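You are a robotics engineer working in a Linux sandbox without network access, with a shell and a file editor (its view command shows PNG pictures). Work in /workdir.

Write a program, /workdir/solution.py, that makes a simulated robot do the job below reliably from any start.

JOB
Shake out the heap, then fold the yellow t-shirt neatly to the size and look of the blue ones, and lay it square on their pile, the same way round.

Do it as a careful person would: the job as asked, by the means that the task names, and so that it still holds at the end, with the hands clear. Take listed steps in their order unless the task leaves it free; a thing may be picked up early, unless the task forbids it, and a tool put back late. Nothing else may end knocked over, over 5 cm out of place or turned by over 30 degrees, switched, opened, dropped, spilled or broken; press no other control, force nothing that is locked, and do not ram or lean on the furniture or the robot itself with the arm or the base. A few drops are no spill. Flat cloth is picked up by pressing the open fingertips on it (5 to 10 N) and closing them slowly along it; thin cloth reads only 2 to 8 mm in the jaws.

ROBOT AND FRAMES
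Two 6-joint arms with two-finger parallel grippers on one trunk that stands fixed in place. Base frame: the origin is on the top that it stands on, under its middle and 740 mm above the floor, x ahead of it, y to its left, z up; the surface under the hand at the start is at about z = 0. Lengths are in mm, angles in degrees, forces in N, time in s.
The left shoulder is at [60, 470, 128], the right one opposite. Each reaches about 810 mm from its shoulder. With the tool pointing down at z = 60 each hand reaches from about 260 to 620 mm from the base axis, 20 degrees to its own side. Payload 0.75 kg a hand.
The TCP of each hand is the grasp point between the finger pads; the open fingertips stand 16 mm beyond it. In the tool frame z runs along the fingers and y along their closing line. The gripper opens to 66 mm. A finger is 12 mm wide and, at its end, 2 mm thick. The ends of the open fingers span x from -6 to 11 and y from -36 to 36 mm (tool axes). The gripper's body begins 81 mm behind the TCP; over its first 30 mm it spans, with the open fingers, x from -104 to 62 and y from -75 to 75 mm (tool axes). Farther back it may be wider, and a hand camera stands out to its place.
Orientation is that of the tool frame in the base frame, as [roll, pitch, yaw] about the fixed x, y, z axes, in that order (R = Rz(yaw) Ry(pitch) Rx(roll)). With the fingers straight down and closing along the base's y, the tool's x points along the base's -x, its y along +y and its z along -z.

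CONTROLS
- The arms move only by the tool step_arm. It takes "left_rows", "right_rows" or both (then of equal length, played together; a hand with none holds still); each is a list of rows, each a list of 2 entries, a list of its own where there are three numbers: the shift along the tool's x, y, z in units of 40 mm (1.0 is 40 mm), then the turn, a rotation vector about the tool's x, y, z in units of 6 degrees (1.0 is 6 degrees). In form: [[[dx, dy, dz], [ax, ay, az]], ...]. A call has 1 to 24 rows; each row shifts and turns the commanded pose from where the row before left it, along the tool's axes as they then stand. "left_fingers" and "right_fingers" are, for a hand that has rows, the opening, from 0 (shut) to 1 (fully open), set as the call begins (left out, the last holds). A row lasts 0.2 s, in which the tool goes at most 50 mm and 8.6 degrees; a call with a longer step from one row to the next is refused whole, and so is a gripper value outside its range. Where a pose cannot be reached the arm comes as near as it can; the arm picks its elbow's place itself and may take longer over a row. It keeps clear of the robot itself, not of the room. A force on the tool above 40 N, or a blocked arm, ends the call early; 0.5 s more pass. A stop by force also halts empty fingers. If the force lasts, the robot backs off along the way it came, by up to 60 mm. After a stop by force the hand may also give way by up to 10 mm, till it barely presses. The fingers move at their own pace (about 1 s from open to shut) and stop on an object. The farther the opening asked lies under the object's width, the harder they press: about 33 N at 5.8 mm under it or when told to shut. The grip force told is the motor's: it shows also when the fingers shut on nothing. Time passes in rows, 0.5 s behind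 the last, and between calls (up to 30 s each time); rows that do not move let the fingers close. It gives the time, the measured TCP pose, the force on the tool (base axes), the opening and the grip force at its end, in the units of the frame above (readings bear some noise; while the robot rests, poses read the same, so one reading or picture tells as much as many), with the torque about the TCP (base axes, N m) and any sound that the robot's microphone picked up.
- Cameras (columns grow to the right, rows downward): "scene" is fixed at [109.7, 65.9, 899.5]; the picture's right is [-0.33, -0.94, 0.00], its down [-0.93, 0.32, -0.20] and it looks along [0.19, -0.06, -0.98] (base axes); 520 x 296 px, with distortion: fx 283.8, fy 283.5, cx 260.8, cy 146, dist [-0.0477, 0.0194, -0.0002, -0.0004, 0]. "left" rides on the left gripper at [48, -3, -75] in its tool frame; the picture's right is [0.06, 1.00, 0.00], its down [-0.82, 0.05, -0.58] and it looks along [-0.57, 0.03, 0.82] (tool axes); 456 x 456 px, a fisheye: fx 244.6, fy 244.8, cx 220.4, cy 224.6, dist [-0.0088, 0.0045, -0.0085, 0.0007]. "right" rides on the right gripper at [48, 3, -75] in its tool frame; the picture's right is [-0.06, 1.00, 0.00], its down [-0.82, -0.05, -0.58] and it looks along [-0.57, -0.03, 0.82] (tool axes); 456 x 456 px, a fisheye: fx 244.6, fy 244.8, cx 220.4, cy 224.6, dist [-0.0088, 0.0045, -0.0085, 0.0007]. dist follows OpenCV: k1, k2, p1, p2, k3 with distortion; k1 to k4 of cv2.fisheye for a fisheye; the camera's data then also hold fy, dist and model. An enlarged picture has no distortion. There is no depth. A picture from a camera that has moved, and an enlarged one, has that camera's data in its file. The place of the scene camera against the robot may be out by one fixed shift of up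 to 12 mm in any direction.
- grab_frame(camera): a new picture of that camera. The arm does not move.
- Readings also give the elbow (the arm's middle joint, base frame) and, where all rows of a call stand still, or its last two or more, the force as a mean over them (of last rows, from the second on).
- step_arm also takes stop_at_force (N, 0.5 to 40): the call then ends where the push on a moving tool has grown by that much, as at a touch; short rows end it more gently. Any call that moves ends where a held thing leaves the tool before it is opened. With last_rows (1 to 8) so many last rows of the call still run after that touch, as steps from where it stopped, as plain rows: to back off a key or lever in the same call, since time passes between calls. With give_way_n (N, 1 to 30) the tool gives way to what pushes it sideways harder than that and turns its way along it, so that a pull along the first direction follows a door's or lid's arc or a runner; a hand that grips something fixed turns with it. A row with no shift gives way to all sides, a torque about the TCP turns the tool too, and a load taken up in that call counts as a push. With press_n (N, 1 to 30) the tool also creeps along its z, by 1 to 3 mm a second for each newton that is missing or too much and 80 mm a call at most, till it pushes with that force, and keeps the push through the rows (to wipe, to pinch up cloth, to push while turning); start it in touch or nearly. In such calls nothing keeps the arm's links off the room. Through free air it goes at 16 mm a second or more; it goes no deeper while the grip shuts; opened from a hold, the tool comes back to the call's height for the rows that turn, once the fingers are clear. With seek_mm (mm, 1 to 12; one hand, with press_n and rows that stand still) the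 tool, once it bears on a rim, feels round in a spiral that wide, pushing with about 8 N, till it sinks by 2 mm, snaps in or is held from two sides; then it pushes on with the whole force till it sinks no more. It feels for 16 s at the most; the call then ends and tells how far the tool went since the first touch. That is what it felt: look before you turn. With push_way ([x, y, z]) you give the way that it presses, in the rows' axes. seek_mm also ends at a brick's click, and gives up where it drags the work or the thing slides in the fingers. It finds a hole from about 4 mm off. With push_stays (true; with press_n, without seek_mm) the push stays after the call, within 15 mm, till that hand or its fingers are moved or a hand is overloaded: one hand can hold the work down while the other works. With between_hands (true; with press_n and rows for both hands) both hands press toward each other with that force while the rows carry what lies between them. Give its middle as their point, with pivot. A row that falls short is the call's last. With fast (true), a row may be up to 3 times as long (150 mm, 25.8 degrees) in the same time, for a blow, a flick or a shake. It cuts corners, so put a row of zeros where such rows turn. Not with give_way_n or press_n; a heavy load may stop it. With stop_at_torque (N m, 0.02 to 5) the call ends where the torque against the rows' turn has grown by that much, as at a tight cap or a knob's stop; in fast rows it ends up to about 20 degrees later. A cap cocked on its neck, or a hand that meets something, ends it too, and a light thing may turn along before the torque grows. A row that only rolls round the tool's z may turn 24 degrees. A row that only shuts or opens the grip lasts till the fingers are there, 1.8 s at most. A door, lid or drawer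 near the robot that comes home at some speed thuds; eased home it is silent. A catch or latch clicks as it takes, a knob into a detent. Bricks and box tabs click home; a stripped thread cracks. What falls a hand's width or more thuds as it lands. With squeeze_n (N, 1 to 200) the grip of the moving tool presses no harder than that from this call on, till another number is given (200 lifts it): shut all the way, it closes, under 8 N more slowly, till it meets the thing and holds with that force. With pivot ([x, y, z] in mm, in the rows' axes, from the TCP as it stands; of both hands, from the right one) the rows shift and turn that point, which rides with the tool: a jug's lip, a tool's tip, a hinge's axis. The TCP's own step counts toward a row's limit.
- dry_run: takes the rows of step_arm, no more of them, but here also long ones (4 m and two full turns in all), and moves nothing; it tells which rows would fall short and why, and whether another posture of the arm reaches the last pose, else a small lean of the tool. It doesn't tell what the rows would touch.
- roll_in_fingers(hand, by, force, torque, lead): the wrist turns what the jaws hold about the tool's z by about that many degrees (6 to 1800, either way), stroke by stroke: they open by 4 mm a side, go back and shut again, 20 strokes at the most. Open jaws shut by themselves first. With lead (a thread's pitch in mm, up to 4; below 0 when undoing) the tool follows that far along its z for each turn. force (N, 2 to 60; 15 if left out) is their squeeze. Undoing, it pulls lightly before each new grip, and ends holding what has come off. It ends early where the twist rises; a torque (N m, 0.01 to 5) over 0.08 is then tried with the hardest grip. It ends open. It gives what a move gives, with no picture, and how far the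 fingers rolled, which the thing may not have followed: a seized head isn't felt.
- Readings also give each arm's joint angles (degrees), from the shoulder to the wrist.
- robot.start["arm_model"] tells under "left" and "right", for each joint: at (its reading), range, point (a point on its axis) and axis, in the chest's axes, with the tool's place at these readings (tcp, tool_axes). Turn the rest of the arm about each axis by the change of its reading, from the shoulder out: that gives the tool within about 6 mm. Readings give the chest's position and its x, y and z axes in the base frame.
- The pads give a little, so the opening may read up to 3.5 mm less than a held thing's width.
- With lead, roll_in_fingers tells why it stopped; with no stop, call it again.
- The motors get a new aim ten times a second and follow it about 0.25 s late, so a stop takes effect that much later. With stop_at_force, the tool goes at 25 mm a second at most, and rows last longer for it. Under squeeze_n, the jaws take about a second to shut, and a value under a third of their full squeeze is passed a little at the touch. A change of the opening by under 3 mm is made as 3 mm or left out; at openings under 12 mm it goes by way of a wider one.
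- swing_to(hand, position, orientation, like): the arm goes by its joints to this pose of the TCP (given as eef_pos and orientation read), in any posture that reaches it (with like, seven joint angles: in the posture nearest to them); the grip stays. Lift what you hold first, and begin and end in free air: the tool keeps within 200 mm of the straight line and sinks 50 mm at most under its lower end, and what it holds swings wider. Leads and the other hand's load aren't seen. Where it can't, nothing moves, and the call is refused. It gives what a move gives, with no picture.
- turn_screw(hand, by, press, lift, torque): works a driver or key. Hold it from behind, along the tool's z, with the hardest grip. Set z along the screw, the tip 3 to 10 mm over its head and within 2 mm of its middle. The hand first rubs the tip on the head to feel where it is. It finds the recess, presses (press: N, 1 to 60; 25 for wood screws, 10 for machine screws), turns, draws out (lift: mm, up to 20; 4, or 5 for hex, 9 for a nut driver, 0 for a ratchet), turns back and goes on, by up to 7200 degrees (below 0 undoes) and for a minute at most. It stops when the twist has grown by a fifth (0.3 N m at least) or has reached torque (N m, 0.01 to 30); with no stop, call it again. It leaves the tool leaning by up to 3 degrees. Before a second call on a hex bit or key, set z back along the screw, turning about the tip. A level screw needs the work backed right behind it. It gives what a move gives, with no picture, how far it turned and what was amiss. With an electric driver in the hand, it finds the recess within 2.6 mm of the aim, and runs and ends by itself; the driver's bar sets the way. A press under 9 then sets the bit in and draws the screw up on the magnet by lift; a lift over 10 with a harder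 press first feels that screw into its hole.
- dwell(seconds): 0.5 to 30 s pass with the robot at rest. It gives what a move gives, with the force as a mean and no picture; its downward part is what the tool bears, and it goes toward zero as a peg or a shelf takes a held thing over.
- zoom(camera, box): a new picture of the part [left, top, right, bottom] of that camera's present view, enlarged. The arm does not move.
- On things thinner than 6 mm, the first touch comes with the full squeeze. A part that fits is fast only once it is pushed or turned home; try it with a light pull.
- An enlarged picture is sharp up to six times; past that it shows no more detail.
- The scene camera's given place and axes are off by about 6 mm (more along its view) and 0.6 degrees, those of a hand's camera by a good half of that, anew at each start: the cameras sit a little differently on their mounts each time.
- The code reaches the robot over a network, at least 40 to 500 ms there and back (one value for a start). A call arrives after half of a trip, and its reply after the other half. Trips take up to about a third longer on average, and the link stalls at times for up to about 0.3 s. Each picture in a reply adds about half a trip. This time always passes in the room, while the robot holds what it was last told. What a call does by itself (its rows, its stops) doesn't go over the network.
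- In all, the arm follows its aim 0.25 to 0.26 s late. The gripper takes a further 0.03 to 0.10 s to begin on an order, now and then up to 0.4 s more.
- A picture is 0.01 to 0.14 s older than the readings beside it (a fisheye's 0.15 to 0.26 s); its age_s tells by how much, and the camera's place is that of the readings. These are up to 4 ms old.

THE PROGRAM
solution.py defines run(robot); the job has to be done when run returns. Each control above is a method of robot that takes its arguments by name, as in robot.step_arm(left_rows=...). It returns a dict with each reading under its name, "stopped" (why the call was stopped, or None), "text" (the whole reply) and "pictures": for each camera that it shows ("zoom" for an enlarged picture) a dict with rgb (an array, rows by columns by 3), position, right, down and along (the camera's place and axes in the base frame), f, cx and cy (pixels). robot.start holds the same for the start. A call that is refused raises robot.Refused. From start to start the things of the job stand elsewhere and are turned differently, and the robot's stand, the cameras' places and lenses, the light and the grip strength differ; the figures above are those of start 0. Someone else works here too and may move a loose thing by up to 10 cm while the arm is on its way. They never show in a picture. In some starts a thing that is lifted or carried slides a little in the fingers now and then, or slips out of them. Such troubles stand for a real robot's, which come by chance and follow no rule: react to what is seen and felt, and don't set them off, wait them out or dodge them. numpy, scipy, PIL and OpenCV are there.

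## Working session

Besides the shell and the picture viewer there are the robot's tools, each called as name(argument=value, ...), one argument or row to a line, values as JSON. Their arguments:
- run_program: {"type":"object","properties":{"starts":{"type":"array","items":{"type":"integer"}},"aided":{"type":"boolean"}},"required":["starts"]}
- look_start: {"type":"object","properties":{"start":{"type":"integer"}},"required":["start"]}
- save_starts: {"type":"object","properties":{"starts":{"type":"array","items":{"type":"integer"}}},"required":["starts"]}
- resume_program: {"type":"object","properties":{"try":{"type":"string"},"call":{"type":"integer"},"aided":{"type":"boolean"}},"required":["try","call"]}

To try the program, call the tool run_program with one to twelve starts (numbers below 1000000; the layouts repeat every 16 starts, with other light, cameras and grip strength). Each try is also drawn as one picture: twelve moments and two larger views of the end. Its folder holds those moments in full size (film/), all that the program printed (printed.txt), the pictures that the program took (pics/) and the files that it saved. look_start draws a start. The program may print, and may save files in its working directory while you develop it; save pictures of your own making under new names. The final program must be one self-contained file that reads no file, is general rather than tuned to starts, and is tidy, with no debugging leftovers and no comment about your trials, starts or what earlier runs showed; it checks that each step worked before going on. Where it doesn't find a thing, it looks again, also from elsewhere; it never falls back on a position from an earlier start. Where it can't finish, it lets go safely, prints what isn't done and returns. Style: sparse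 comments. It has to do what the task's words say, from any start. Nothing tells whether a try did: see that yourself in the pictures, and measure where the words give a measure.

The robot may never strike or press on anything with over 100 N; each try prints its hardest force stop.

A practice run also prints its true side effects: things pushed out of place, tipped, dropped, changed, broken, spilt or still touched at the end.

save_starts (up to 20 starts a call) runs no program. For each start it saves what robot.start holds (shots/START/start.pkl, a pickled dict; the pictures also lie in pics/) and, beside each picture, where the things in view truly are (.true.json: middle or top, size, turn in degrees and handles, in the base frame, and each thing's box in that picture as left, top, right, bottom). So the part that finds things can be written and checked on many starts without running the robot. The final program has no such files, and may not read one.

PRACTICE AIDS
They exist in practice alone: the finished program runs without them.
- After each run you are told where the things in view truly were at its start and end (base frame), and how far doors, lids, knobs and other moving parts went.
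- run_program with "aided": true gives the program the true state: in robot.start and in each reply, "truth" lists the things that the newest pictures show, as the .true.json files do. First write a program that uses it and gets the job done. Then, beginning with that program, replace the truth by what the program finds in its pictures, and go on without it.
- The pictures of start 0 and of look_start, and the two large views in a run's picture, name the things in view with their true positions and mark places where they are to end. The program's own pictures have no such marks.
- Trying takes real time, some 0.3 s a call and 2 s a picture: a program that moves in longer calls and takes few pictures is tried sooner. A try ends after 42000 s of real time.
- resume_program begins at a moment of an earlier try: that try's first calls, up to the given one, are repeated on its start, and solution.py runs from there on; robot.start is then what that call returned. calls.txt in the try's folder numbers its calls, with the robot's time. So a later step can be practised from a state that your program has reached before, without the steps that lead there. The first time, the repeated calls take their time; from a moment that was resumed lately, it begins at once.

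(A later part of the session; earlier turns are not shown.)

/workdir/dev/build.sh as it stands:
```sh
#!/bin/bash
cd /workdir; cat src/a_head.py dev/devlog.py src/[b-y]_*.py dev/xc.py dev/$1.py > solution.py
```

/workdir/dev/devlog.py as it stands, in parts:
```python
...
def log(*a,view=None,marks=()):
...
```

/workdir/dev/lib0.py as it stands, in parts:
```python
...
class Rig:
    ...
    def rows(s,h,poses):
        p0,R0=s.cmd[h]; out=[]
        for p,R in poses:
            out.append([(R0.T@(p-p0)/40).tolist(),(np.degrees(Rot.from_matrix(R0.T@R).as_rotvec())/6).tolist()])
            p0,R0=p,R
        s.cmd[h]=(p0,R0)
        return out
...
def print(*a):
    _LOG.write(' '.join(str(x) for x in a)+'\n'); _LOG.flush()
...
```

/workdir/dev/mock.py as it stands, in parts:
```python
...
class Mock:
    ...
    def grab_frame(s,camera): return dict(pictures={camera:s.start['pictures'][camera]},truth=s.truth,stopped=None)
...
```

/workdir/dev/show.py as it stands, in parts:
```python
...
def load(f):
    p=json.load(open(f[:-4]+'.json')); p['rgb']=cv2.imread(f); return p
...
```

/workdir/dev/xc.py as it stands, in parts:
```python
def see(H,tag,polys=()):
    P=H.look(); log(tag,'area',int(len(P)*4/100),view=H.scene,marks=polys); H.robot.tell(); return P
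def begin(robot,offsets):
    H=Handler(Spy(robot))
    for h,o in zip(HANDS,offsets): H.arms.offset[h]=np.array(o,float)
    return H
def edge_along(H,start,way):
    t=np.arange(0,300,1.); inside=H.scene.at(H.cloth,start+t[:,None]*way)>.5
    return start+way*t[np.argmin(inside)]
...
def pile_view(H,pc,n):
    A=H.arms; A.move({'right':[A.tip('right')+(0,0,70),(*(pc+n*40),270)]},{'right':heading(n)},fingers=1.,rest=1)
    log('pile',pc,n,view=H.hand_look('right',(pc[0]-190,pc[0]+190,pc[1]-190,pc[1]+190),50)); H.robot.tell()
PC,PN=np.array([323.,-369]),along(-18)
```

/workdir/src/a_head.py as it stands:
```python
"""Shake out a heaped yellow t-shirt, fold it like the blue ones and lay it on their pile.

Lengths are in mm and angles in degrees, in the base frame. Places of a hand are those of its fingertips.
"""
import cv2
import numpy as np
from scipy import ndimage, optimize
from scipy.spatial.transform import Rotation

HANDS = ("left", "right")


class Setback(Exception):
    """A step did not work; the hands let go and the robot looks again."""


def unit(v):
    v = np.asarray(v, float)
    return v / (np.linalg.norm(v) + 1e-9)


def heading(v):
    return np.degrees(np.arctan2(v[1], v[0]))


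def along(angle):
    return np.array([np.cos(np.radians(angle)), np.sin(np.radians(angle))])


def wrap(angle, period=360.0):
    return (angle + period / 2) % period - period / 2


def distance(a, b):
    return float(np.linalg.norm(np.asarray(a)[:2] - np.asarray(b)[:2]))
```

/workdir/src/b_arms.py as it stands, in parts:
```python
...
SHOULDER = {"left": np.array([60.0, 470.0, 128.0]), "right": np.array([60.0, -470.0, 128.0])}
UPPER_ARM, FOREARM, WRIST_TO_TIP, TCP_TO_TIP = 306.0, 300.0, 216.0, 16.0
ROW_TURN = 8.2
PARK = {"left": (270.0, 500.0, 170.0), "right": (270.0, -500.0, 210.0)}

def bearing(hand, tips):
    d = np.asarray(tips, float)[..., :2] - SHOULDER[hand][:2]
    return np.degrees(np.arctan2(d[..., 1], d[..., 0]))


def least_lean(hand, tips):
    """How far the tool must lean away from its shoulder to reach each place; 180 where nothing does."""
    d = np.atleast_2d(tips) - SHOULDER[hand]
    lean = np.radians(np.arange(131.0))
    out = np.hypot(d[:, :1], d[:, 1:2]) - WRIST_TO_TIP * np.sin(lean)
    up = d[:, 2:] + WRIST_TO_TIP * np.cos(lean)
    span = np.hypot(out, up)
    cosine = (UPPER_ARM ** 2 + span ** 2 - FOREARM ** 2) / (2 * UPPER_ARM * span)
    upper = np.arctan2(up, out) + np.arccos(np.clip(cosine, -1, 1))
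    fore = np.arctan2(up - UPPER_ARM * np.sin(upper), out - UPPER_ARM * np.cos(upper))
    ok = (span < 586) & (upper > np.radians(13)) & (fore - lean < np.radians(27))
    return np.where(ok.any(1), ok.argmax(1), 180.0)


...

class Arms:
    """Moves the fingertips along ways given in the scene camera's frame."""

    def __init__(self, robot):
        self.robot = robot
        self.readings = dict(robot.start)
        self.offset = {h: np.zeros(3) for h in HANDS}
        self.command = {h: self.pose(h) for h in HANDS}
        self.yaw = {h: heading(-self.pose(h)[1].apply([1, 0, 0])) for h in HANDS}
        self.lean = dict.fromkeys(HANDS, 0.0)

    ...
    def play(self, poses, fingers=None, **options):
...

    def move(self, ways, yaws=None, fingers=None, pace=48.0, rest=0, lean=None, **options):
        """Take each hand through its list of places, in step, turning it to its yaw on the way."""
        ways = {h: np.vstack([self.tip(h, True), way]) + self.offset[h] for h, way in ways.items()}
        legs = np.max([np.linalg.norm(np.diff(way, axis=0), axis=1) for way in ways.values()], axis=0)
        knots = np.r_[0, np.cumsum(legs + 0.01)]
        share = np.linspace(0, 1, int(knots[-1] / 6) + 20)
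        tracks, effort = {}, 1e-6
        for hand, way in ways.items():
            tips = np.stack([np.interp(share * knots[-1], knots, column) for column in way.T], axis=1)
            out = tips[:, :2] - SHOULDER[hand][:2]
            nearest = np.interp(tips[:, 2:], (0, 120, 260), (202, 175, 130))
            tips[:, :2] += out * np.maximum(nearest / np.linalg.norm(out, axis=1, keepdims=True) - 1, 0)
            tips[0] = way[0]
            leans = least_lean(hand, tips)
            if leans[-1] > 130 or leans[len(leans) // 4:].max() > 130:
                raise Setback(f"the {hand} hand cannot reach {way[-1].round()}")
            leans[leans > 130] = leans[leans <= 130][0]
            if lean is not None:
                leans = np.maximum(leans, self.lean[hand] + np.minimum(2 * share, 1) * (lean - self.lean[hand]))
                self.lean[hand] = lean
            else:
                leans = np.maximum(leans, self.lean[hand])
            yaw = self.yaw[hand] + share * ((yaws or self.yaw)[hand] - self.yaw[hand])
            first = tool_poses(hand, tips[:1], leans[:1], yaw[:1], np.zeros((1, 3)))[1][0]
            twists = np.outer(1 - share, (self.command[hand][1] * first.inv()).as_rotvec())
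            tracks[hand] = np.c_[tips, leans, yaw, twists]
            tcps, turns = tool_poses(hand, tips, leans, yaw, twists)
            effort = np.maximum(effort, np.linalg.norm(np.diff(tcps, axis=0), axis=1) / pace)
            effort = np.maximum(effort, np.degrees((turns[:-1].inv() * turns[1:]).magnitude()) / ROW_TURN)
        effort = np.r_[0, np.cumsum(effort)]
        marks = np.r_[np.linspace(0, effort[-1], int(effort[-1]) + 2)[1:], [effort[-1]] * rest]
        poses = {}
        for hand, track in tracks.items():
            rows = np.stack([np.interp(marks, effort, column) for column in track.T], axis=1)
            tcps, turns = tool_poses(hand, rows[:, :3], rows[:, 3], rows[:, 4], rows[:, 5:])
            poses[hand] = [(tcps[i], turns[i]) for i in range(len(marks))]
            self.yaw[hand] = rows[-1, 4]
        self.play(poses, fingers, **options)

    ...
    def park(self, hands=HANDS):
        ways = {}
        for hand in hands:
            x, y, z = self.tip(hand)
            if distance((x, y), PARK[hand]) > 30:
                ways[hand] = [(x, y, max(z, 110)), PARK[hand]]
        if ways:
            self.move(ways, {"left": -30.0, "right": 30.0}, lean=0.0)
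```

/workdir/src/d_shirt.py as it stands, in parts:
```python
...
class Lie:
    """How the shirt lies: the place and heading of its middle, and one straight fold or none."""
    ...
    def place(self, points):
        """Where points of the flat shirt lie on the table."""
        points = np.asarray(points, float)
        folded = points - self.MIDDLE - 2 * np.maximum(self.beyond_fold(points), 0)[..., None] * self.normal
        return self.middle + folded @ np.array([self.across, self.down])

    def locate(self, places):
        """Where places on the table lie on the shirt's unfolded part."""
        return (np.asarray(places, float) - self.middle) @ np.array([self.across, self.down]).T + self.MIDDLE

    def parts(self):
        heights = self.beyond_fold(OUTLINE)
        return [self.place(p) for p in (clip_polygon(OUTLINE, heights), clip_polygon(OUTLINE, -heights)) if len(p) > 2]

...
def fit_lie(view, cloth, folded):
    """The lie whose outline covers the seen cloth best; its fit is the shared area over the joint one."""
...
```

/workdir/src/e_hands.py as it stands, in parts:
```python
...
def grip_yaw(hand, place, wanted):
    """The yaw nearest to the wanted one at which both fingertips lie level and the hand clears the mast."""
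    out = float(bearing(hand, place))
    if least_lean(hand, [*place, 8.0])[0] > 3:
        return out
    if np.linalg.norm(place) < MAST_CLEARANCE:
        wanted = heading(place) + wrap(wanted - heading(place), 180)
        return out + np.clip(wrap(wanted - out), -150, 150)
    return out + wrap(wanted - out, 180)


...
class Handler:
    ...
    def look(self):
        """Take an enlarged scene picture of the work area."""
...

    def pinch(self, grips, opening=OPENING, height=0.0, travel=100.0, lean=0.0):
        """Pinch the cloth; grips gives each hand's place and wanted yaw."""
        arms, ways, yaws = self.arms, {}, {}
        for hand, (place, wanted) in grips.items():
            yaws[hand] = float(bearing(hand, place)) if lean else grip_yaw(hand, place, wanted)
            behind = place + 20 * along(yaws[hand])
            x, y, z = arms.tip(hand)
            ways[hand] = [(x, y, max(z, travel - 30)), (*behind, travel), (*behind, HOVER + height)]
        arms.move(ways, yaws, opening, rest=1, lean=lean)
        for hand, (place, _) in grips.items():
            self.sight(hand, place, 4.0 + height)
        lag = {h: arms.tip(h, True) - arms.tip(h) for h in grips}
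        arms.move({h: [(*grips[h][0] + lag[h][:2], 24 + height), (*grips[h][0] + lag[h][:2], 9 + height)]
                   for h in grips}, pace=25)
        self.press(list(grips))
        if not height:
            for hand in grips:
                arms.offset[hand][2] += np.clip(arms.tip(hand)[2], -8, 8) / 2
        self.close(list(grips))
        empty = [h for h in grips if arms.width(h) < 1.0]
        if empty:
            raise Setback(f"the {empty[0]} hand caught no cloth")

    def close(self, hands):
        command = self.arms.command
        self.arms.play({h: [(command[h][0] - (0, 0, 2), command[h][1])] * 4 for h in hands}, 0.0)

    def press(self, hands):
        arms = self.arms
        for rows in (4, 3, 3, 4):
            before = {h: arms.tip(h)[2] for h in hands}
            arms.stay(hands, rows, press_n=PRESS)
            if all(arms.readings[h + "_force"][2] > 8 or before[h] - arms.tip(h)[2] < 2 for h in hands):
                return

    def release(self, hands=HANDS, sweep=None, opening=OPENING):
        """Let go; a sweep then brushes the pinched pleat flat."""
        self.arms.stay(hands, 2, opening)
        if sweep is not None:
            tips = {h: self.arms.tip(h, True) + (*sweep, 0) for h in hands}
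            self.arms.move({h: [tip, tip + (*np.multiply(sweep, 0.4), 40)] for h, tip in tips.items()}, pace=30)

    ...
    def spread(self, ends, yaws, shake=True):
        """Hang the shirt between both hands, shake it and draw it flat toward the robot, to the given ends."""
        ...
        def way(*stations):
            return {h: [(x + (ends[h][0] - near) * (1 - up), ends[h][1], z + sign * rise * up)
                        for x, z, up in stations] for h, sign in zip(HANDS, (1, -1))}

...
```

```bash
cd /workdir && cat runs/018_start12/log.txt | cut -c1-170 | grep -v "r P\|sight" ; python3 dev/vs.py 18 all 'tested|front|one|side|half|pile' 400; cp tmp/m.png tmp/m1.png; python3 - <<'E'
import pickle,cv2,numpy as np
R=pickle.load(open('/workdir/runs/018_start12/rec.pkl','rb'))
r=[r for r in R if r['k'].get('camera')=='right'][:6]
cv2.imwrite('/workdir/tmp/m.png',np.hstack([cv2.resize(x['pic']['rgb'][130:430,70:370,::-1],None,fx=2,fy=2) for x in r[1::2]]))
E
```

```text
<v01> flat area 1343
    truth {'own_corners': [[325, -154, 7], [104, -104, 16], [41, 222, 18], [447, 161, 1]], 'neck': [223, 279, 2], 'lies_open': 0.89, 'top_z': 28, 'corners': [[456, 152, 6
[ 199.2   77.   263.1    0.  1000. ] 0.918
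  [4 t=115.2 +2] 11r  R[ 297 -128   58] F[0 0 2] w39.2 g0.0 
  [6 t=117.1 +2] 2r  R[ 286 -145   28] F[2 3 0] w39.2 g0.0 
  [9 t=122.0 +18] 4r  R[ 288 -140   18] F[ 0  1 12] w4.4 g11.6 
  [10 t=123.5 +13] 3r  R[ 289 -117   66] F[-2 -6 -1] w4.2 g11.1 
layers 0 4.2
  [12 t=125.4 +12] 2r  R[ 284 -150   20] F[ 3  6 -1] w4.2 g11.0 
  [13 t=127.5 +15] 2r  R[ 285 -150   20] F[ 0 -1  1] w39.0 g0.1 
  [14 t=128.8 +9] 2r  R[ 284 -152   59] F[-1  1 -3] w39.2 g0.0 
  [15 t=130.7 +1] 5r  R[ 222 -117   45] F[0 1 2] w66.0 g0.0 
  [17 t=132.6 +4] 2r  R[ 219 -138   19] F[0 4 3] w66.0 g0.1 
  [20 t=143.1 +12] 3r  R[ 230 -114   62] F[-2 -6  0] w5.3 g5.6 
layers 1 5.3
  [22 t=145.0 +10] 2r  R[ 220 -145   19] F[2 6 1] w5.3 g5.6 
  [23 t=146.7 +16] 2r  R[ 222 -146   19] F[2 6 1] w39.2 g0.0 
  [24 t=148.0 +13] 2r  R[ 220 -149   61] F[-1  0 -4] w39.3 g0.0 
  [25 t=149.9 +1] 5r  R[ 160 -114   48] F[1 0 3] w59.3 g0.1 
  [27 t=151.8 +4] 2r  R[ 144 -138   20] F[2 4 1] w59.3 g0.0 
  [35 t=164.7 +14] 3r  R[ 147 -111   61] F[ 0 -4 -1] w4.1 g32.3 
layers 2 4.1
  [37 t=166.6 +12] 2r  R[ 139 -147   21] F[ 2  6 -3] w4.1 g33.9 
  [38 t=168.3 +16] 2r  R[ 139 -148   20] F[ 2  6 -1] w39.0 g0.1 
  [39 t=169.6 +8] 2r  R[ 140 -147   62] F[ 0  1 -4] w39.0 g0.0 
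  [40 t=172.5 +2] 10r  R[ 267 -519  222] F[-4  1 -4] w39.0 g0.1 
<v05> tested area 1373
    truth {'own_corners': [[314, -172, 13], [40, -140, 9], [41, 201, 18], [450, 148, 4]], 'neck': [222, 267, 2], 'lies_open': 0.91, 'top_z': 26, 'corners': [[450, 148, 4]
grips [347. 201.] [ 317. -133.] 335.1492204973779 359.1392487601432
  [42 t=176.2 +2] 11r  L[356 185  59] F[ 0 -1  2] w39.8 g0.0 R[ 321 -141   42] F[1 0 2] w39.0 g0.0 
  [45 t=178.7 +3] 2r  L[343 202  31] F[ 2 -2  1] w39.8 g0.2 R[ 322 -138   20] F[1 0 3] w39.0 g0.1 
  [48 t=183.6 +17] 4r  L[346 198  19] F[-2  1 13] w4.0 g11.7 R[ 323 -136   18] F[ 0  1 10] w2.2 g33.3 
  [49 t=187.1 +34] 13r  L[485 207 416] F[ 1 -1 -2] w3.9 g11.1 R[ 493 -156  424] F[5 4 2] w2.2 g33.2 
  [50 t=190.1 +26] 9r F L[477 211 427] F[-6  3 -8] w3.9 g11.8 R[ 488 -158  433] F[-8 -3 -8] w2.2 g33.2 
  [51 t=194.9 +40] 20r  L[122 213  26] F[ 1 -6 -1] w3.9 g11.0 R[ 121 -158   26] F[ 1  7 -2] w2.2 g33.0 
  [52 t=196.5 +12] 2r  L[122 216  25] F[ 1 -4 -2] w22.8 g0.0 R[ 121 -160   25] F[ 1  5 -2] w23.2 g0.0 
  [53 t=198.0 +11] 3r  L[ 92 218  59] F[ 0  0 -3] w22.8 g0.2 R[  88 -165   59] F[ 0  0 -4] w23.2 g0.1 
  [54 t=201.0 +4] 10r  L[267 501 182] F[-4 -1 -3] w22.8 g0.0 R[ 277 -510  229] F[-3  1 -4] w23.2 g0.1 
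<v08> front area 1329
    truth {'own_corners': [[97, -167, 12], [402, -161, 8], [479, 165, 8], [209, 163, 7]], 'neck': [234, 261, 2], 'lies_open': 0.89, 'top_z': 24, 'corners': [[489, 163, 9]
[ 243.3   51.4  270.7    0.  1000. ] 0.888
grips [335. 227.] [ 340. -155.] 382.00000000000006 376.0
  [57 t=205.6 +3] 11r  L[337 209  50] F[0 0 3] w39.8 g0.0 R[ 346 -146   50] F[0 0 2] w39.2 g0.0 
  [60 t=208.1 +3] 2r  L[338 228  23] F[ 0 -2  2] w39.8 g0.0 R[ 345 -159   24] F[0 1 2] w39.2 g0.0 
  [62 t=211.5 +18] 4r  L[341 226  19] F[-2  2 15] w3.9 g7.6 R[ 348 -156   18] F[ 0  0 12] w4.2 g9.9 
  [63 t=215.0 +36] 13r  L[490 230 419] F[ 2 -1 -3] w3.6 g6.7 R[ 494 -162  418] F[1 1 0] w4.0 g9.1 
  [64 t=219.8 +48] 19r  L[156 229  22] F[ 3 -3  2] w3.6 g7.5 R[ 161 -158   22] F[3 6 1] w4.0 g9.3 
  [65 t=221.5 +18] 2r  L[154 230  22] F[ 1 -3  2] w22.6 g0.1 R[ 159 -160   21] F[2 3 0] w22.9 g0.1 
  [66 t=223.1 +14] 3r  L[125 238  59] F[ 1  0 -2] w22.6 g0.0 R[ 128 -166   57] F[ 1  0 -3] w23.0 g0.1 
  [67 t=225.9 +2] 10r  L[274 503 182] F[-4  0 -3] w22.6 g0.1 R[ 274 -505  220] F[-3  0 -3] w23.0 g0.1 
<v11> one area 1159
    truth {'own_corners': [[387, -171, 2], [188, -162, 14], [282, 175, 12], [482, 168, 3]], 'neck': [244, 260, 2], 'lies_open': 0.78, 'top_z': 20, 'corners': [[482, 168, 
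<v12> one area 1159
    truth {'own_corners': [[387, -171, 2], [188, -162, 14], [282, 175, 12], [482, 168, 3]], 'neck': [244, 260, 2], 'lies_open': 0.78, 'top_z': 20, 'corners': [[482, 168, 
  [70 t=230.4 +3] 12r  L[456 135  46] F[ 1 -1  2] w39.6 g0.1 R[ 381 -143   48] F[-1  1  2] w40.0 g0.1 
  [73 t=232.9 +4] 2r  L[453 147  20] F[ 5 -4  6] w39.7 g0.3 R[ 379 -156   23] F[0 0 2] w40.0 g0.0 
  [75 t=236.4 +22] 4r  L[454 146  19] F[ 4 -3  8] w3.1 g3.9 R[ 381 -153   18] F[-2 -2 11] w2.3 g33.2 
  [76 t=239.2 +30] 9r  L[227 156  34] F[ 1 -1  2] w2.2 g32.7 R[ 305 -163   22] F[4 5 0] w2.3 g33.2 
  [77 t=240.9 +18] 2r  L[226 158  32] F[ 1 -1  1] w23.2 g0.0 R[ 304 -163   22] F[ 3  2 -2] w23.2 g0.0 
  [78 t=242.3 +14] 3r  L[181 162  63] F[ 1  0 -3] w23.2 g0.1 R[ 263 -168   59] F[ 0  0 -4] w23.3 g0.0 
  [79 t=245.0 +9] 9r  L[271 506 184] F[-3  0 -2] w23.2 g0.0 R[ 278 -508  217] F[-2  1 -3] w23.3 g0.1 
<v15> side area 754
    truth {'own_corners': [[278, -173, 12], [209, -164, 14], [287, 167, 7], [206, 155, 31]], 'neck': [260, 256, 2], 'lies_open': 0.51, 'top_z': 41, 'corners': [[333, -167
strip [-95.  79.] 6.0 448.0 -83.00000000000003 94.99999999999999
  [81 t=250.1 +4] 18r  L[ 308 -163   46] F[-5 12  0] w36.2 g0.1 R[ 187 -157   52] F[ 0 -1  3] w36.2 g0.0 
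  [84 t=252.5 +4] 2r  L[ 305 -155   28] F[ 1 -2  5] w36.2 g0.1 R[ 181 -174   27] F[2 0 3] w36.3 g0.1 
  [87 t=257.3 +19] 4r  L[ 303 -164   26] F[-2  6  7] w5.7 g6.8 R[ 180 -166   18] F[-3  0  9] w2.4 g32.6 
  [88 t=261.5 +50] 16r  L[294 230  33] F[ 0 -1  4] w5.1 g4.7 R[186 199  25] F[-1 -8  2] w2.4 g33.2 
  [89 t=263.2 +30] 2r  L[295 231  33] F[ 1 -1  5] w29.8 g0.1 R[181 201  25] F[ -2 -13   3] w29.1 g0.1 
  [90 t=264.7 +19] 2r  L[293 233  91] F[ 0  0 -5] w30.1 g0.0 R[179 196  63] F[ 2 14 -1] w29.4 g0.0 
  [91 t=266.9 +7] 5r  L[324 384 161] F[ 1 -1 -3] w30.1 g0.0 R[197   8 149] F[1 8 1] w29.4 g0.1 
  [92 t=270.3 +3] 12r  L[273 499 188] F[2 0 1] w30.1 g0.0 R[ 279 -504  218] F[-4  2 -4] w29.4 g0.0 
<v18> half area 350
    truth {'own_corners': [[274, 228, 33], [208, 231, 30], [290, 174, 6], [210, 165, 25]], 'neck': [258, 259, 2], 'lies_open': 0.24, 'top_z': 56, 'corners': [[336, 83, 13
pack [-99.  75.] 0.0 218.0
  [94 t=274.9 +3] 15r  R[271  54  52] F[1 2 3] w46.4 g0.0 
  [96 t=276.7 +8] 2r  R[250  57  27] F[1 2 2] w46.4 g0.0 
  [99 t=281.6 +26] 4r  R[251  62  20] F[ 3  7 10] w3.4 g33.4 
  [100 t=284.1 +33] 8r  R[251 157 259] F[ 0  1 -4] w3.1 g32.5 
  [102 t=288.8 +42] 16r  R[ 208 -338  309] F[2 3 2] w2.9 g33.1 
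  [104 t=292.2 +33] 10r  R[ 421 -407   72] F[0 0 3] w2.9 g32.7 
  [105 t=293.9 +20] 2r  R[ 421 -408   71] F[-2  0  2] w32.9 g0.0 
  [106 t=295.4 +16] 3r  R[ 445 -416   98] F[-1  0 -4] w32.9 g0.0 
  [107 t=298.6 +8] 12r  R[ 366 -392  277] F[ 0  0 -4] w65.9 g0.0 
<v20> pile [ 323. -369.] [ 0.95105652 -0.30901699]
    truth {'own_corners': [[267, -336, 43], [304, -224, 6], [283, -386, 71], [319, -332, 57]], 'neck': [262, -329, 46], 'lies_open': 0.25, 'top_z': 97, 'corners': [[448, 
(804, 1972, 3)
```

View /workdir/tmp/m1.png

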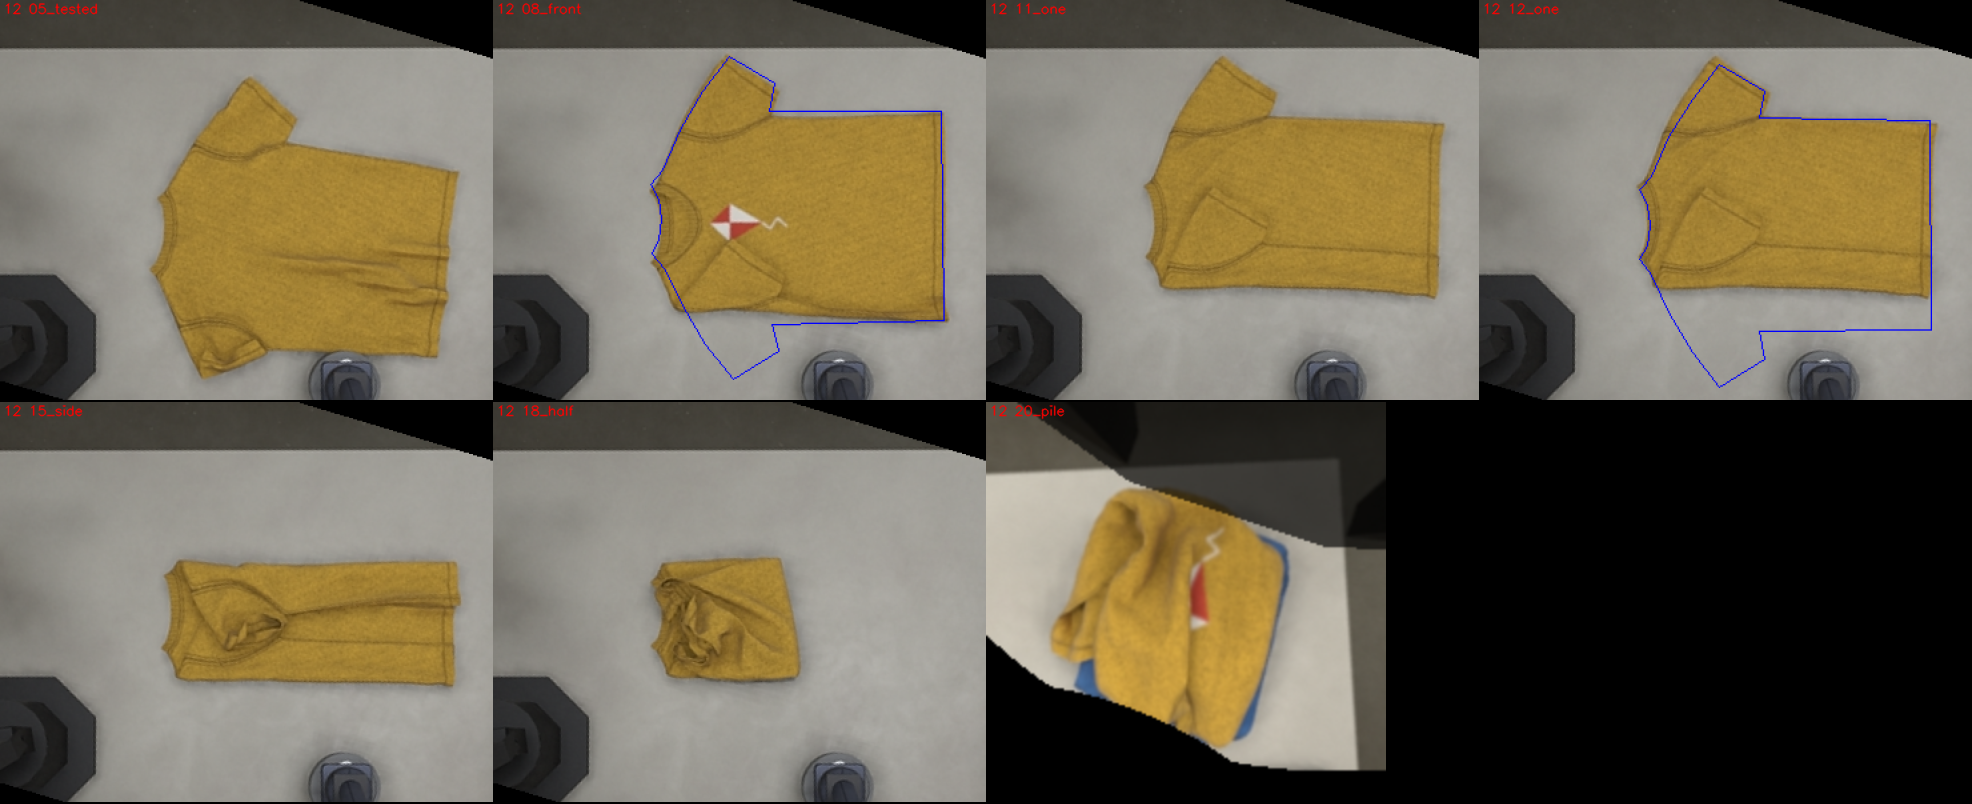

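View /workdir/tmp/m.png

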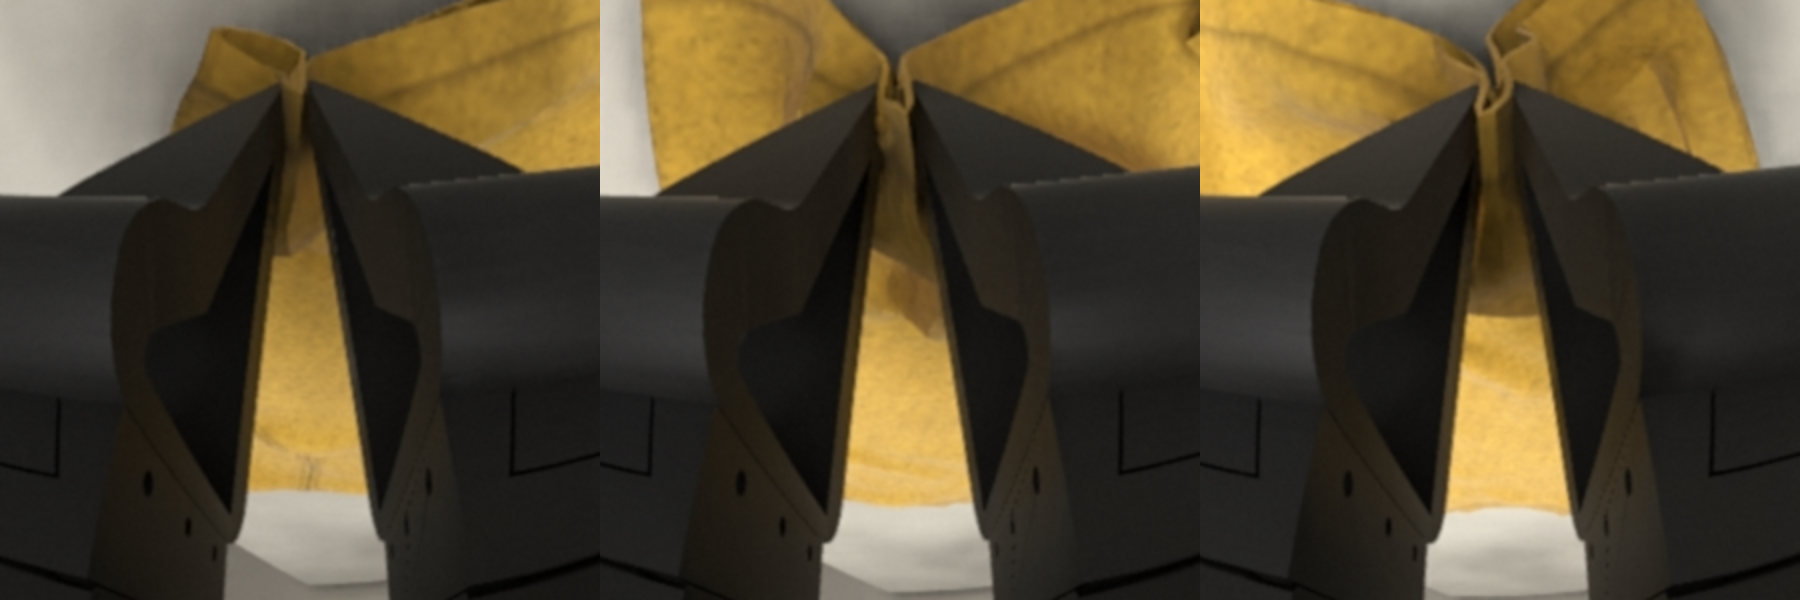

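```bash
cd /workdir && ls runs/018_start12/film; python3 - <<'E'
import pickle,cv2,numpy as np,glob
R=pickle.load(open('/workdir/runs/018_start12/rec.pkl','rb'))
r=[r for r in R if r['k'].get('camera')=='scene' and r['name']=='grab_frame'][-2:]
a=[cv2.resize(x['pic']['rgb'][0:200,220:520,::-1],None,fx=2.2,fy=2.2,interpolation=cv2.INTER_CUBIC) for x in r]
x=[r for r in R if r['k'].get('camera')=='right'][-1]; a.append(cv2.resize(x['pic']['rgb'][0:260,60:400,::-1],(575,440),interpolation=cv2.INTER_CUBIC))
b=[cv2.resize(cv2.imread(f),(631,360)) for f in sorted(glob.glob('/workdir/runs/018_start12/film/*'))[-3:]]
a=np.hstack(a); b=np.hstack(b); cv2.imwrite('/workdir/tmp/m.png',np.vstack([a[:,:b.shape[1]],b]))
E
```

```text
00_107s.png
01_117s.png
02_131s.png
03_142s.png
04_158s.png
05_176s.png
06_198s.png
07_221s.png
08_250s.png
09_265s.png
10_284s.png
11_299s.png
```

View /workdir/tmp/m.png

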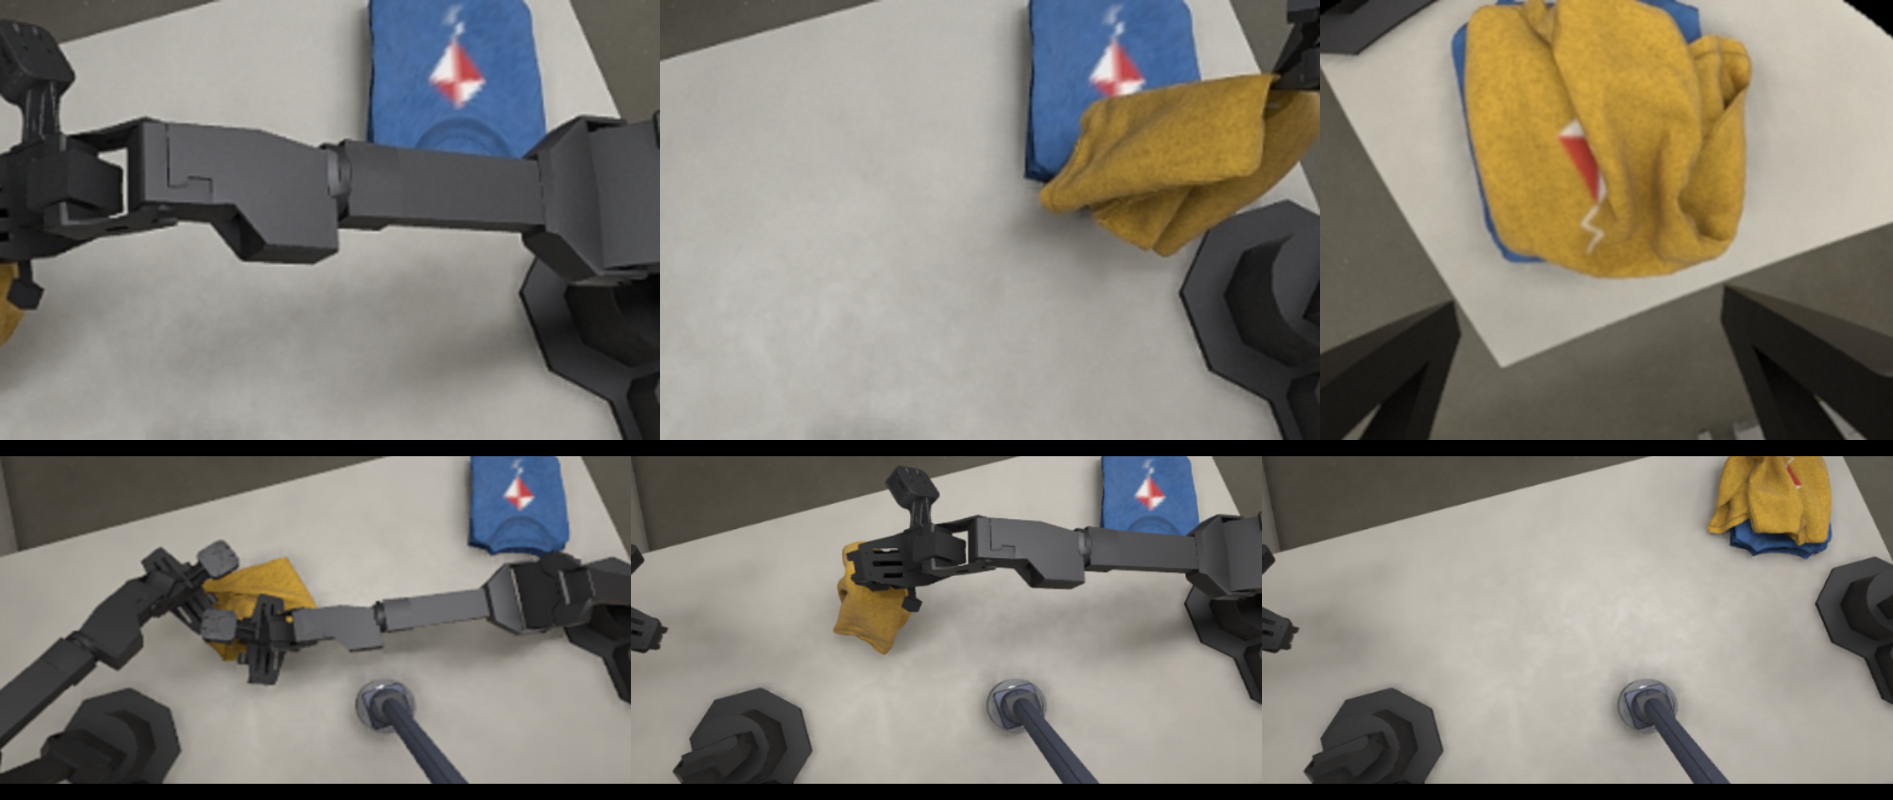

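```bash
cd /workdir && python3 - <<'E'
import numpy as np, json,glob,pickle
exec(open('/workdir/src/a_head.py').read()+open('/workdir/src/b_arms.py').read())
for s in list(range(32))+[34,37,43,49]:
    t=json.load(open(glob.glob(f'/workdir/shots/{s}/**/*scene*.true.json',recursive=True)[0]))['things']
    b=max((b for b in t if 'blue' in b['name']),key=lambda b:b['centre'][2])
    c=np.array(b['centre'][:2]); u=along(b['yaw']); n=along(b['yaw']-90)
    r=lambda i,j,h='left':round(distance(c+i*u+j*n,SHOULDER[h]))
    print(s,c,b['yaw'],'L near',r(85,-95),'mid',r(85,0),'far',r(85,110),'| R near',r(-85,-95,'right'),'far',r(-85,110,'right'), b['size'])
S=pickle.load(open('shots/0/start.pkl','rb'))
for j in S['arm_model']['left']['joints'] if 'joints' in S['arm_model']['left'] else S['arm_model']['left'].items(): print(j)
E
```

```text
0 [ 310. -349.] 93.0 L near 754 mid 774 far 810 | R near 163 far 367 [189.0, 229.0, 21.0]
1 [ 339. -425.] 81.0 L near 821 mid 862 far 920 | R near 174 far 379 [189.0, 229.0, 21.0]
2 [ 305. -359.] 115.0 L near 802 mid 780 far 770 | R near 195 far 389 [189.0, 229.0, 21.0]
3 [ 325. -299.] 111.0 L near 738 mid 728 far 732 | R near 215 far 419 [189.0, 229.0, 21.0]
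4 [ 308. -346.] 117.0 L near 793 mid 769 far 756 | R near 202 far 397 [189.0, 229.0, 21.0]
5 [ 330. -344.] 85.0 L near 744 mid 780 far 834 | R near 175 far 374 [189.0, 229.0, 21.0]
6 [ 305. -332.] 66.0 L near 712 mid 776 far 858 | R near 158 far 311 [189.0, 229.0, 21.0]
7 [ 304. -425.] 100.0 L near 839 mid 843 far 861 | R near 174 far 368 [189.0, 229.0, 21.0]
8 [ 268. -294.] 123.0 L near 749 mid 711 far 682 | R near 182 far 384 [189.0, 229.0, 21.0]
9 [ 307. -360.] 86.0 L near 755 mid 787 far 836 | R near 150 far 351 [189.0, 229.0, 21.0]
10 [ 283. -318.] 118.0 L near 764 mid 736 far 718 | R near 182 far 382 [189.0, 229.0, 21.0]
11 [ 316. -422.] 79.0 L near 810 mid 853 far 913 | R near 148 far 352 [189.0, 229.0, 21.0]
12 [ 323. -369.] 72.0 L near 755 mid 811 far 885 | R near 155 far 342 [189.0, 229.0, 21.0]
13 [ 273. -326.] 93.0 L near 725 mid 741 far 774 | R near 134 far 334 [189.0, 229.0, 21.0]
14 [ 325. -353.] 88.0 L near 755 mid 785 far 833 | R near 171 far 373 [189.0, 229.0, 21.0]
15 [ 254. -301.] 86.0 L near 688 mid 715 far 760 | R near 130 far 307 [189.0, 229.0, 21.0]
16 [ 310. -349.] 93.0 L near 754 mid 774 far 810 | R near 163 far 367 [189.0, 229.0, 21.0]
17 [ 339. -425.] 81.0 L near 821 mid 862 far 920 | R near 174 far 379 [189.0, 229.0, 21.0]
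18 [ 305. -359.] 115.0 L near 802 mid 780 far 770 | R near 195 far 389 [189.0, 229.0, 21.0]
19 [ 325. -299.] 111.0 L near 738 mid 728 far 732 | R near 215 far 419 [189.0, 229.0, 21.0]
20 [ 308. -346.] 117.0 L near 793 mid 769 far 756 | R near 202 far 397 [189.0, 229.0, 21.0]
21 [ 330. -344.] 85.0 L near 744 mid 780 far 834 | R near 175 far 374 [189.0, 229.0, 21.0]
22 [ 305. -332.] 66.0 L near 712 mid 776 far 858 | R near 158 far 311 [189.0, 229.0, 21.0]
23 [ 304. -425.] 100.0 L near 839 mid 843 far 861 | R near 174 far 368 [189.0, 229.0, 21.0]
24 [ 268. -294.] 123.0 L near 749 mid 711 far 682 | R near 182 far 384 [189.0, 229.0, 21.0]
25 [ 306. -360.] 86.0 L near 755 mid 787 far 835 | R near 149 far 350 [189.0, 229.0, 21.0]
26 [ 283. -318.] 118.0 L near 764 mid 736 far 718 | R near 182 far 382 [189.0, 229.0, 21.0]
27 [ 316. -422.] 79.0 L near 810 mid 853 far 913 | R near 148 far 352 [189.0, 229.0, 21.0]
28 [ 323. -369.] 72.0 L near 755 mid 811 far 885 | R near 155 far 342 [189.0, 229.0, 21.0]
29 [ 273. -326.] 93.0 L near 725 mid 741 far 774 | R near 134 far 334 [189.0, 229.0, 21.0]
30 [ 325. -353.] 88.0 L near 755 mid 785 far 833 | R near 171 far 373 [189.0, 229.0, 21.0]
31 [ 254. -301.] 86.0 L near 688 mid 715 far 760 | R near 130 far 307 [189.0, 229.0, 21.0]
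34 [ 305. -359.] 115.0 L near 802 mid 780 far 770 | R near 195 far 389 [189.0, 229.0, 21.0]
37 [ 330. -344.] 85.0 L near 744 mid 780 far 834 | R near 175 far 374 [189.0, 229.0, 21.0]
43 [ 316. -422.] 79.0 L near 810 mid 853 far 913 | R near 148 far 352 [189.0, 229.0, 21.0]
49 [ 339. -425.] 81.0 L near 821 mid 862 far 920 | R near 174 far 379 [189.0, 229.0, 21.0]
('at', [40.36, 6.63, 0.0, 80.43, 0.06, 94.22, 40.05])
('range', [[-175.0, 175.0], [-104.0, 70.0], [0.0, 0.0], [2.0, 178.0], [-175.0, 175.0], [-105.0, 126.0], [-175.0, 175.0]])
('point', [[60.0, 470.0, -48.0], [60.0, 470.0, 0.0], [60.0, 470.0, 0.0], [131.5, 409.2, 291.1], [283.7, 279.9, 301.4], [359.8, 215.2, 306.5], [357.9, 216.6, 201.8]])
('axis', [[0.0, 0.0, -1.0], [0.6476, 0.762, 0.0], [0.0, 0.0, 0.0], [0.6476, 0.762, 0.0], [-0.761, 0.6468, -0.0513], [0.6477, 0.7619, -0.0011], [0.0177, -0.0137, 0.9998]])
('slides', [False, False, False, False, False, False, False])
('tcp', [356.3, 217.9, 106.8])
('tool_axes', [[-0.9998, 0.0046, 0.017], [0.0048, 0.9999, 0.0136], [-0.0169, 0.0137, -0.9998]])
```

```bash
cd /workdir && python3 - <<'E'
s=open('src/b_arms.py').read()
old=s[s.index("def least_lean"):s.index("class Arms")]
new='''def tool_axis(leans):
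    """The fingers' direction for a lean: a level vector that points where the tips point, its length in degrees."""
    angle = np.linalg.norm(leans, axis=-1, keepdims=True) + 1e-9
    return np.concatenate([leans / angle * np.sin(np.radians(angle)), -np.cos(np.radians(angle))], axis=-1)


def reaching_leans(hand, tips, wanted=(0.0, 0.0)):
    """The wanted leans, with as much outward lean added as each place needs; NaN where none reaches it."""
    d = np.atleast_2d(tips) - SHOULDER[hand]
    outward = d[:, None, :2] / np.linalg.norm(d[:, None, :2], axis=-1, keepdims=True)
    leans = np.reshape(wanted, (-1, 1, 2)) + np.arange(131.0)[:, None] * outward
    axis = tool_axis(leans)
    wrist = d[:, None] - WRIST_TO_TIP * axis
    out, span = np.linalg.norm(wrist[..., :2], axis=-1), np.linalg.norm(wrist, axis=-1)
    cosine = (UPPER_ARM ** 2 + span ** 2 - FOREARM ** 2) / (2 * UPPER_ARM * span)
    upper = np.arctan2(wrist[..., 2], out) + np.arccos(np.clip(cosine, -1, 1))
    elbow = UPPER_ARM * np.dstack([wrist[..., :2] * (np.cos(upper) / out)[..., None], np.sin(upper)])
    bend = np.sum((wrist - elbow) * axis, axis=-1) / FOREARM
    ok = (span < LONGEST_SPAN) & (upper > np.radians(13) - (span > 570) * np.radians(13)) & (bend > -0.45)
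    return np.where(ok.any(1)[:, None], leans[np.arange(len(d)), ok.argmax(1)], np.nan)


def tool_poses(hand, tips, leans, yaws, twists):
    """TCP places and tool rotations for rows of fingertip places, leans, yaws and small extra turns."""
    out, toward = bearing(hand, tips), np.degrees(np.arctan2(leans[:, 1], leans[:, 0]))
    angles = np.c_[toward, 180 - np.linalg.norm(leans, axis=1), toward - np.clip(yaws, out - 162, out + 162)]
    turns = Rotation.from_rotvec(twists) * Rotation.from_euler("ZYZ", angles, degrees=True)
    return tips - turns.apply([0, 0, TCP_TO_TIP]), turns


'''
new=new.replace("(upper > np.radians(13) - (span > 570) * np.radians(13))","(upper > np.radians(13))")
s=s.replace(old,new).replace("ROW_TURN = 8.2","LONGEST_SPAN = 588.0\nROW_TURN = 8.2")
s=s.replace("self.lean = dict.fromkeys(HANDS, 0.0)","self.lean = {h: np.zeros(2) for h in HANDS}")
s=s.replace("rest=0, lean=None,","rest=0, leans=None,")
old=s[s.index("            leans = least_lean(hand, tips)"):s.index("            effort = np.maximum(effort, np.linalg.norm(np.diff(tcps")]
new='''            wanted = np.asarray((leans or self.lean)[hand], float)
            lean = reaching_leans(hand, tips, self.lean[hand] + np.outer(share, wanted - self.lean[hand]))
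            beyond = np.isnan(lean[:, 0])
            if beyond[len(beyond) // 4:].any():
                raise Setback(f"the {hand} hand cannot reach {way[-1].round()}")
            lean[beyond] = lean[~beyond][0]
            yaw = self.yaw[hand] + share * ((yaws or self.yaw)[hand] - self.yaw[hand])
            first = tool_poses(hand, tips[:1], lean[:1], yaw[:1], np.zeros((1, 3)))[1][0]
            twists = np.outer(1 - share, (self.command[hand][1] * first.inv()).as_rotvec())
            tracks[hand] = np.c_[tips, lean, yaw, twists]
            tcps, turns = tool_poses(hand, tips, lean, yaw, twists)
'''
s=s.replace(old,new)
s=s.replace("rows[:, :3], rows[:, 3], rows[:, 4], rows[:, 5:])","rows[:, :3], rows[:, 3:5], rows[:, 5], rows[:, 6:])")
s=s.replace("            self.yaw[hand] = rows[-1, 4]\n","            self.yaw[hand] = rows[-1, 5]\n            self.lean[hand] = np.asarray((leans or self.lean)[hand], float)\n")
s=s.replace('''{"left": -30.0, "right": 30.0}, lean=0.0)''','''{"left": -30.0, "right": 30.0}, leans=UPRIGHT)''')
s=s.replace('''PARK = {''','''UPRIGHT = dict.fromkeys(HANDS, (0.0, 0.0))
PARK = {''')
open('src/b_arms.py','w').write(s)
s=open('src/e_hands.py').read()
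s=s.replace("if least_lean(hand, [*place, 8.0])[0] > 3:","if not np.linalg.norm(reaching_leans(hand, [*place, 8.0])) < 4:")
s=s.replace("travel=100.0, lean=0.0):","travel=100.0, leans=None, shift=(0.0, 0.0)):")
s=s.replace("float(bearing(hand, place)) if lean else grip_yaw","wanted if leans else grip_yaw")
s=s.replace("rest=1, lean=lean)","rest=1, leans=leans or UPRIGHT)")
s=s.replace("self.close(list(grips))","self.close(list(grips), shift)")
old=s[s.index("    def close"):s.index("    def press")]
new='''    def close(self, hands, shift):
        command = self.arms.command
        self.arms.play({h: [(command[h][0] + (*np.multiply(shift, part), -2), command[h][1])
                            for part in (0.5, 0.9, 1, 1)] for h in hands}, 0.0)

'''
s=s.replace(old,new)
open('src/e_hands.py','w').write(s)
E
cat > dev/x5.py <<'E'
def lie_now(H,tag):
    H.look(); L=fit_lie(H.scene,H.cloth,False); see(H,tag,L.parts()); log(L.values.round(1),round(L.fit,3)); return L
def far_of(L): return 1 if L.across[0]>0 else -1
def line_grips(H,L,sg,top,hem):
    S=L.place(np.multiply(top,(sg,1))); S=edge_along(H,S+L.down*25,-L.down)+L.down*17
    K=L.place(np.multiply(hem,(sg,1))); K=edge_along(H,K-L.down*25,L.down)-L.down*14
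    log('grips',S.round(),K.round(),distance(S,K),distance(top,hem)); return S,K
def side_lay(H,L,sg,top,hem,x,shake):
    A=H.arms; a=heading(L.across); S,K=line_grips(H,L,sg,top,hem); n=distance(top,hem)
    H.pinch({'left':(S,a+90),'right':(K,a+90)})
    H.spread({'left':np.array([x+hem[0]-top[0],-150+n]),'right':np.array([x,-150.])},{'left':-90.,'right':90.},shake)
    H.release(sweep=(-22,0),opening=.35); A.park()
def tuck(H,L):
    A=H.arms; sg=far_of(L); u=L.across*sg; a=heading(u); S,K=line_grips(H,L,sg,(92,45),(92,423))
    W={h:distance(p,edge_along(H,p+L.down*d,-u)-L.down*d) for h,p,d in (('left',S,40),('right',K,-20))}; log('widths',W)
    H.pinch({'left':(S,a+90),'right':(K,a+90)},shift=-u*18)
    path=((160,55),(120,120),(60,158),(20,165),(25,132),(75,75),(115,35),(145,18),(170,13))
    A.move({h:[(*(p+u*(x*W[h]/188-W[h])),z) for x,z in path] for h,p in (('left',S),('right',K))},pace=40)
    H.release(sweep=u*22,opening=.35); A.park()
def halve(H,L,F=247):
    A=H.arms; v=L.down; sg=far_of(L); u=L.across*sg; q=L.locate(H.scene.places[H.cloth]); top=q[:,1].min()
    lo,hi=np.percentile(sg*q[abs(q[:,1]-top-F)<20,0],[0,100]); log('strip',np.percentile(q[:,0],[1,99]),top,q[:,1].max(),lo,hi)
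    G={h:L.place([sg*w,top+F]) for h,w in (('left',hi-17),('right',lo+17))}; a=heading(u)
    H.pinch({h:(G[h],a) for h in HANDS},height=4,leans={'left':-u*18,'right':u*14})
    path=((0,120),(0,215),(-110,250),(-105,225),(-40,165),(35,85),(85,35),(120,18))
    A.move({h:[(*(G[h]+v*d),z) for d,z in path] for h in HANDS},pace=40)
    H.release(sweep=v*22,opening=.35); A.move({'left':[(380,200,150)],'right':[(190,-220,150)]}); A.park()
def carry(H,L,pc,n):
    A=H.arms; v=L.down; q=L.locate(H.scene.places[H.cloth]); log('pack',np.percentile(q[:,0],[1,99]),q[:,1].min(),q[:,1].max())
    G=edge_along(H,L.place([np.median(q[:,0]),np.median(q[:,1])]),v)-v*30
    H.pinch({'right':(G,heading(v)+90)},opening=.7,height=8)
    turn=wrap(heading(n)-heading(v)); y=A.yaw['right']+turn
    A.move({'right':[(*(G-v*30),100),(*(G-v*90),200),(*(G-v*130),280)]})
    A.move({'right':[(*(pc-n*125),285)]},{'right':y}); H.robot.grab_frame(camera='scene')
    A.move({'right':[(*(pc-n*110),245),(*(pc-n*45),205),(*(pc+n*20),145),(*(pc+n*65),85),(*(pc+n*92),58)]},pace=36); H.release(['right'],sweep=n*22,opening=.4)
    pile_view(H,pc,n)
def run(robot):
    H=begin(robot,[(0,3,3.9),(9,-7,2.6)]); A=H.arms
    L=lie_now(H,'flat'); side_lay(H,L,far_of(L),(132,62),(142,423),125,False); L=lie_now(H,'front')
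    side_lay(H,L,-far_of(L),(94,45),(94,423),160,False); L=lie_now(H,'one')
    P=H.scene.places[H.cloth]; L=Lie(np.percentile(P[:,0],2)+91,P[:,1].max()-220,-90)
    tuck(H,L); see(H,'strip'); halve(H,L); see(H,'half'); carry(H,L,PC,PN)
E
dev/build.sh x5; python3 dev/mock.py 12 16:12:1 16:12:1 18:12:8 18:12:8 18:12:11 18:12:11 18:12:15 14:12:24 2>&1 | tail -8; grep -v '^  ' tmp/mock_start12/log.txt | cut -c1-150 | grep -v sight
```

```text
mock done 45 calls 95 s; cpu 1.1
<v01> flat area 1343
[ 199.2   77.   263.1    0.  1000. ] 0.918
grips [349. 217.] [ 315. -146.] 364.13733672887753 361.1384775955063
<v04> front area 1329
[ 246.    50.   270.3    0.  1000. ] 0.888
grips [151. 238.] [ 153. -154.] 392.0 378.0
<v07> one area 1159
[ 253.5   47.9  269.2    0.  1000. ] 0.782
grips [323. 232.] [ 323. -157.] 389.0 378.0
widths {'left': 186.0, 'right': 196.0}
<v10> strip area 754
strip [-95.  79.] 6.0 448.0 -81.0 95.0
<v13> half area 398
pack [-91.  91.] 210.0 452.0
<v15> pile [ 323. -369.] [ 0.95105652 -0.30901699]
```

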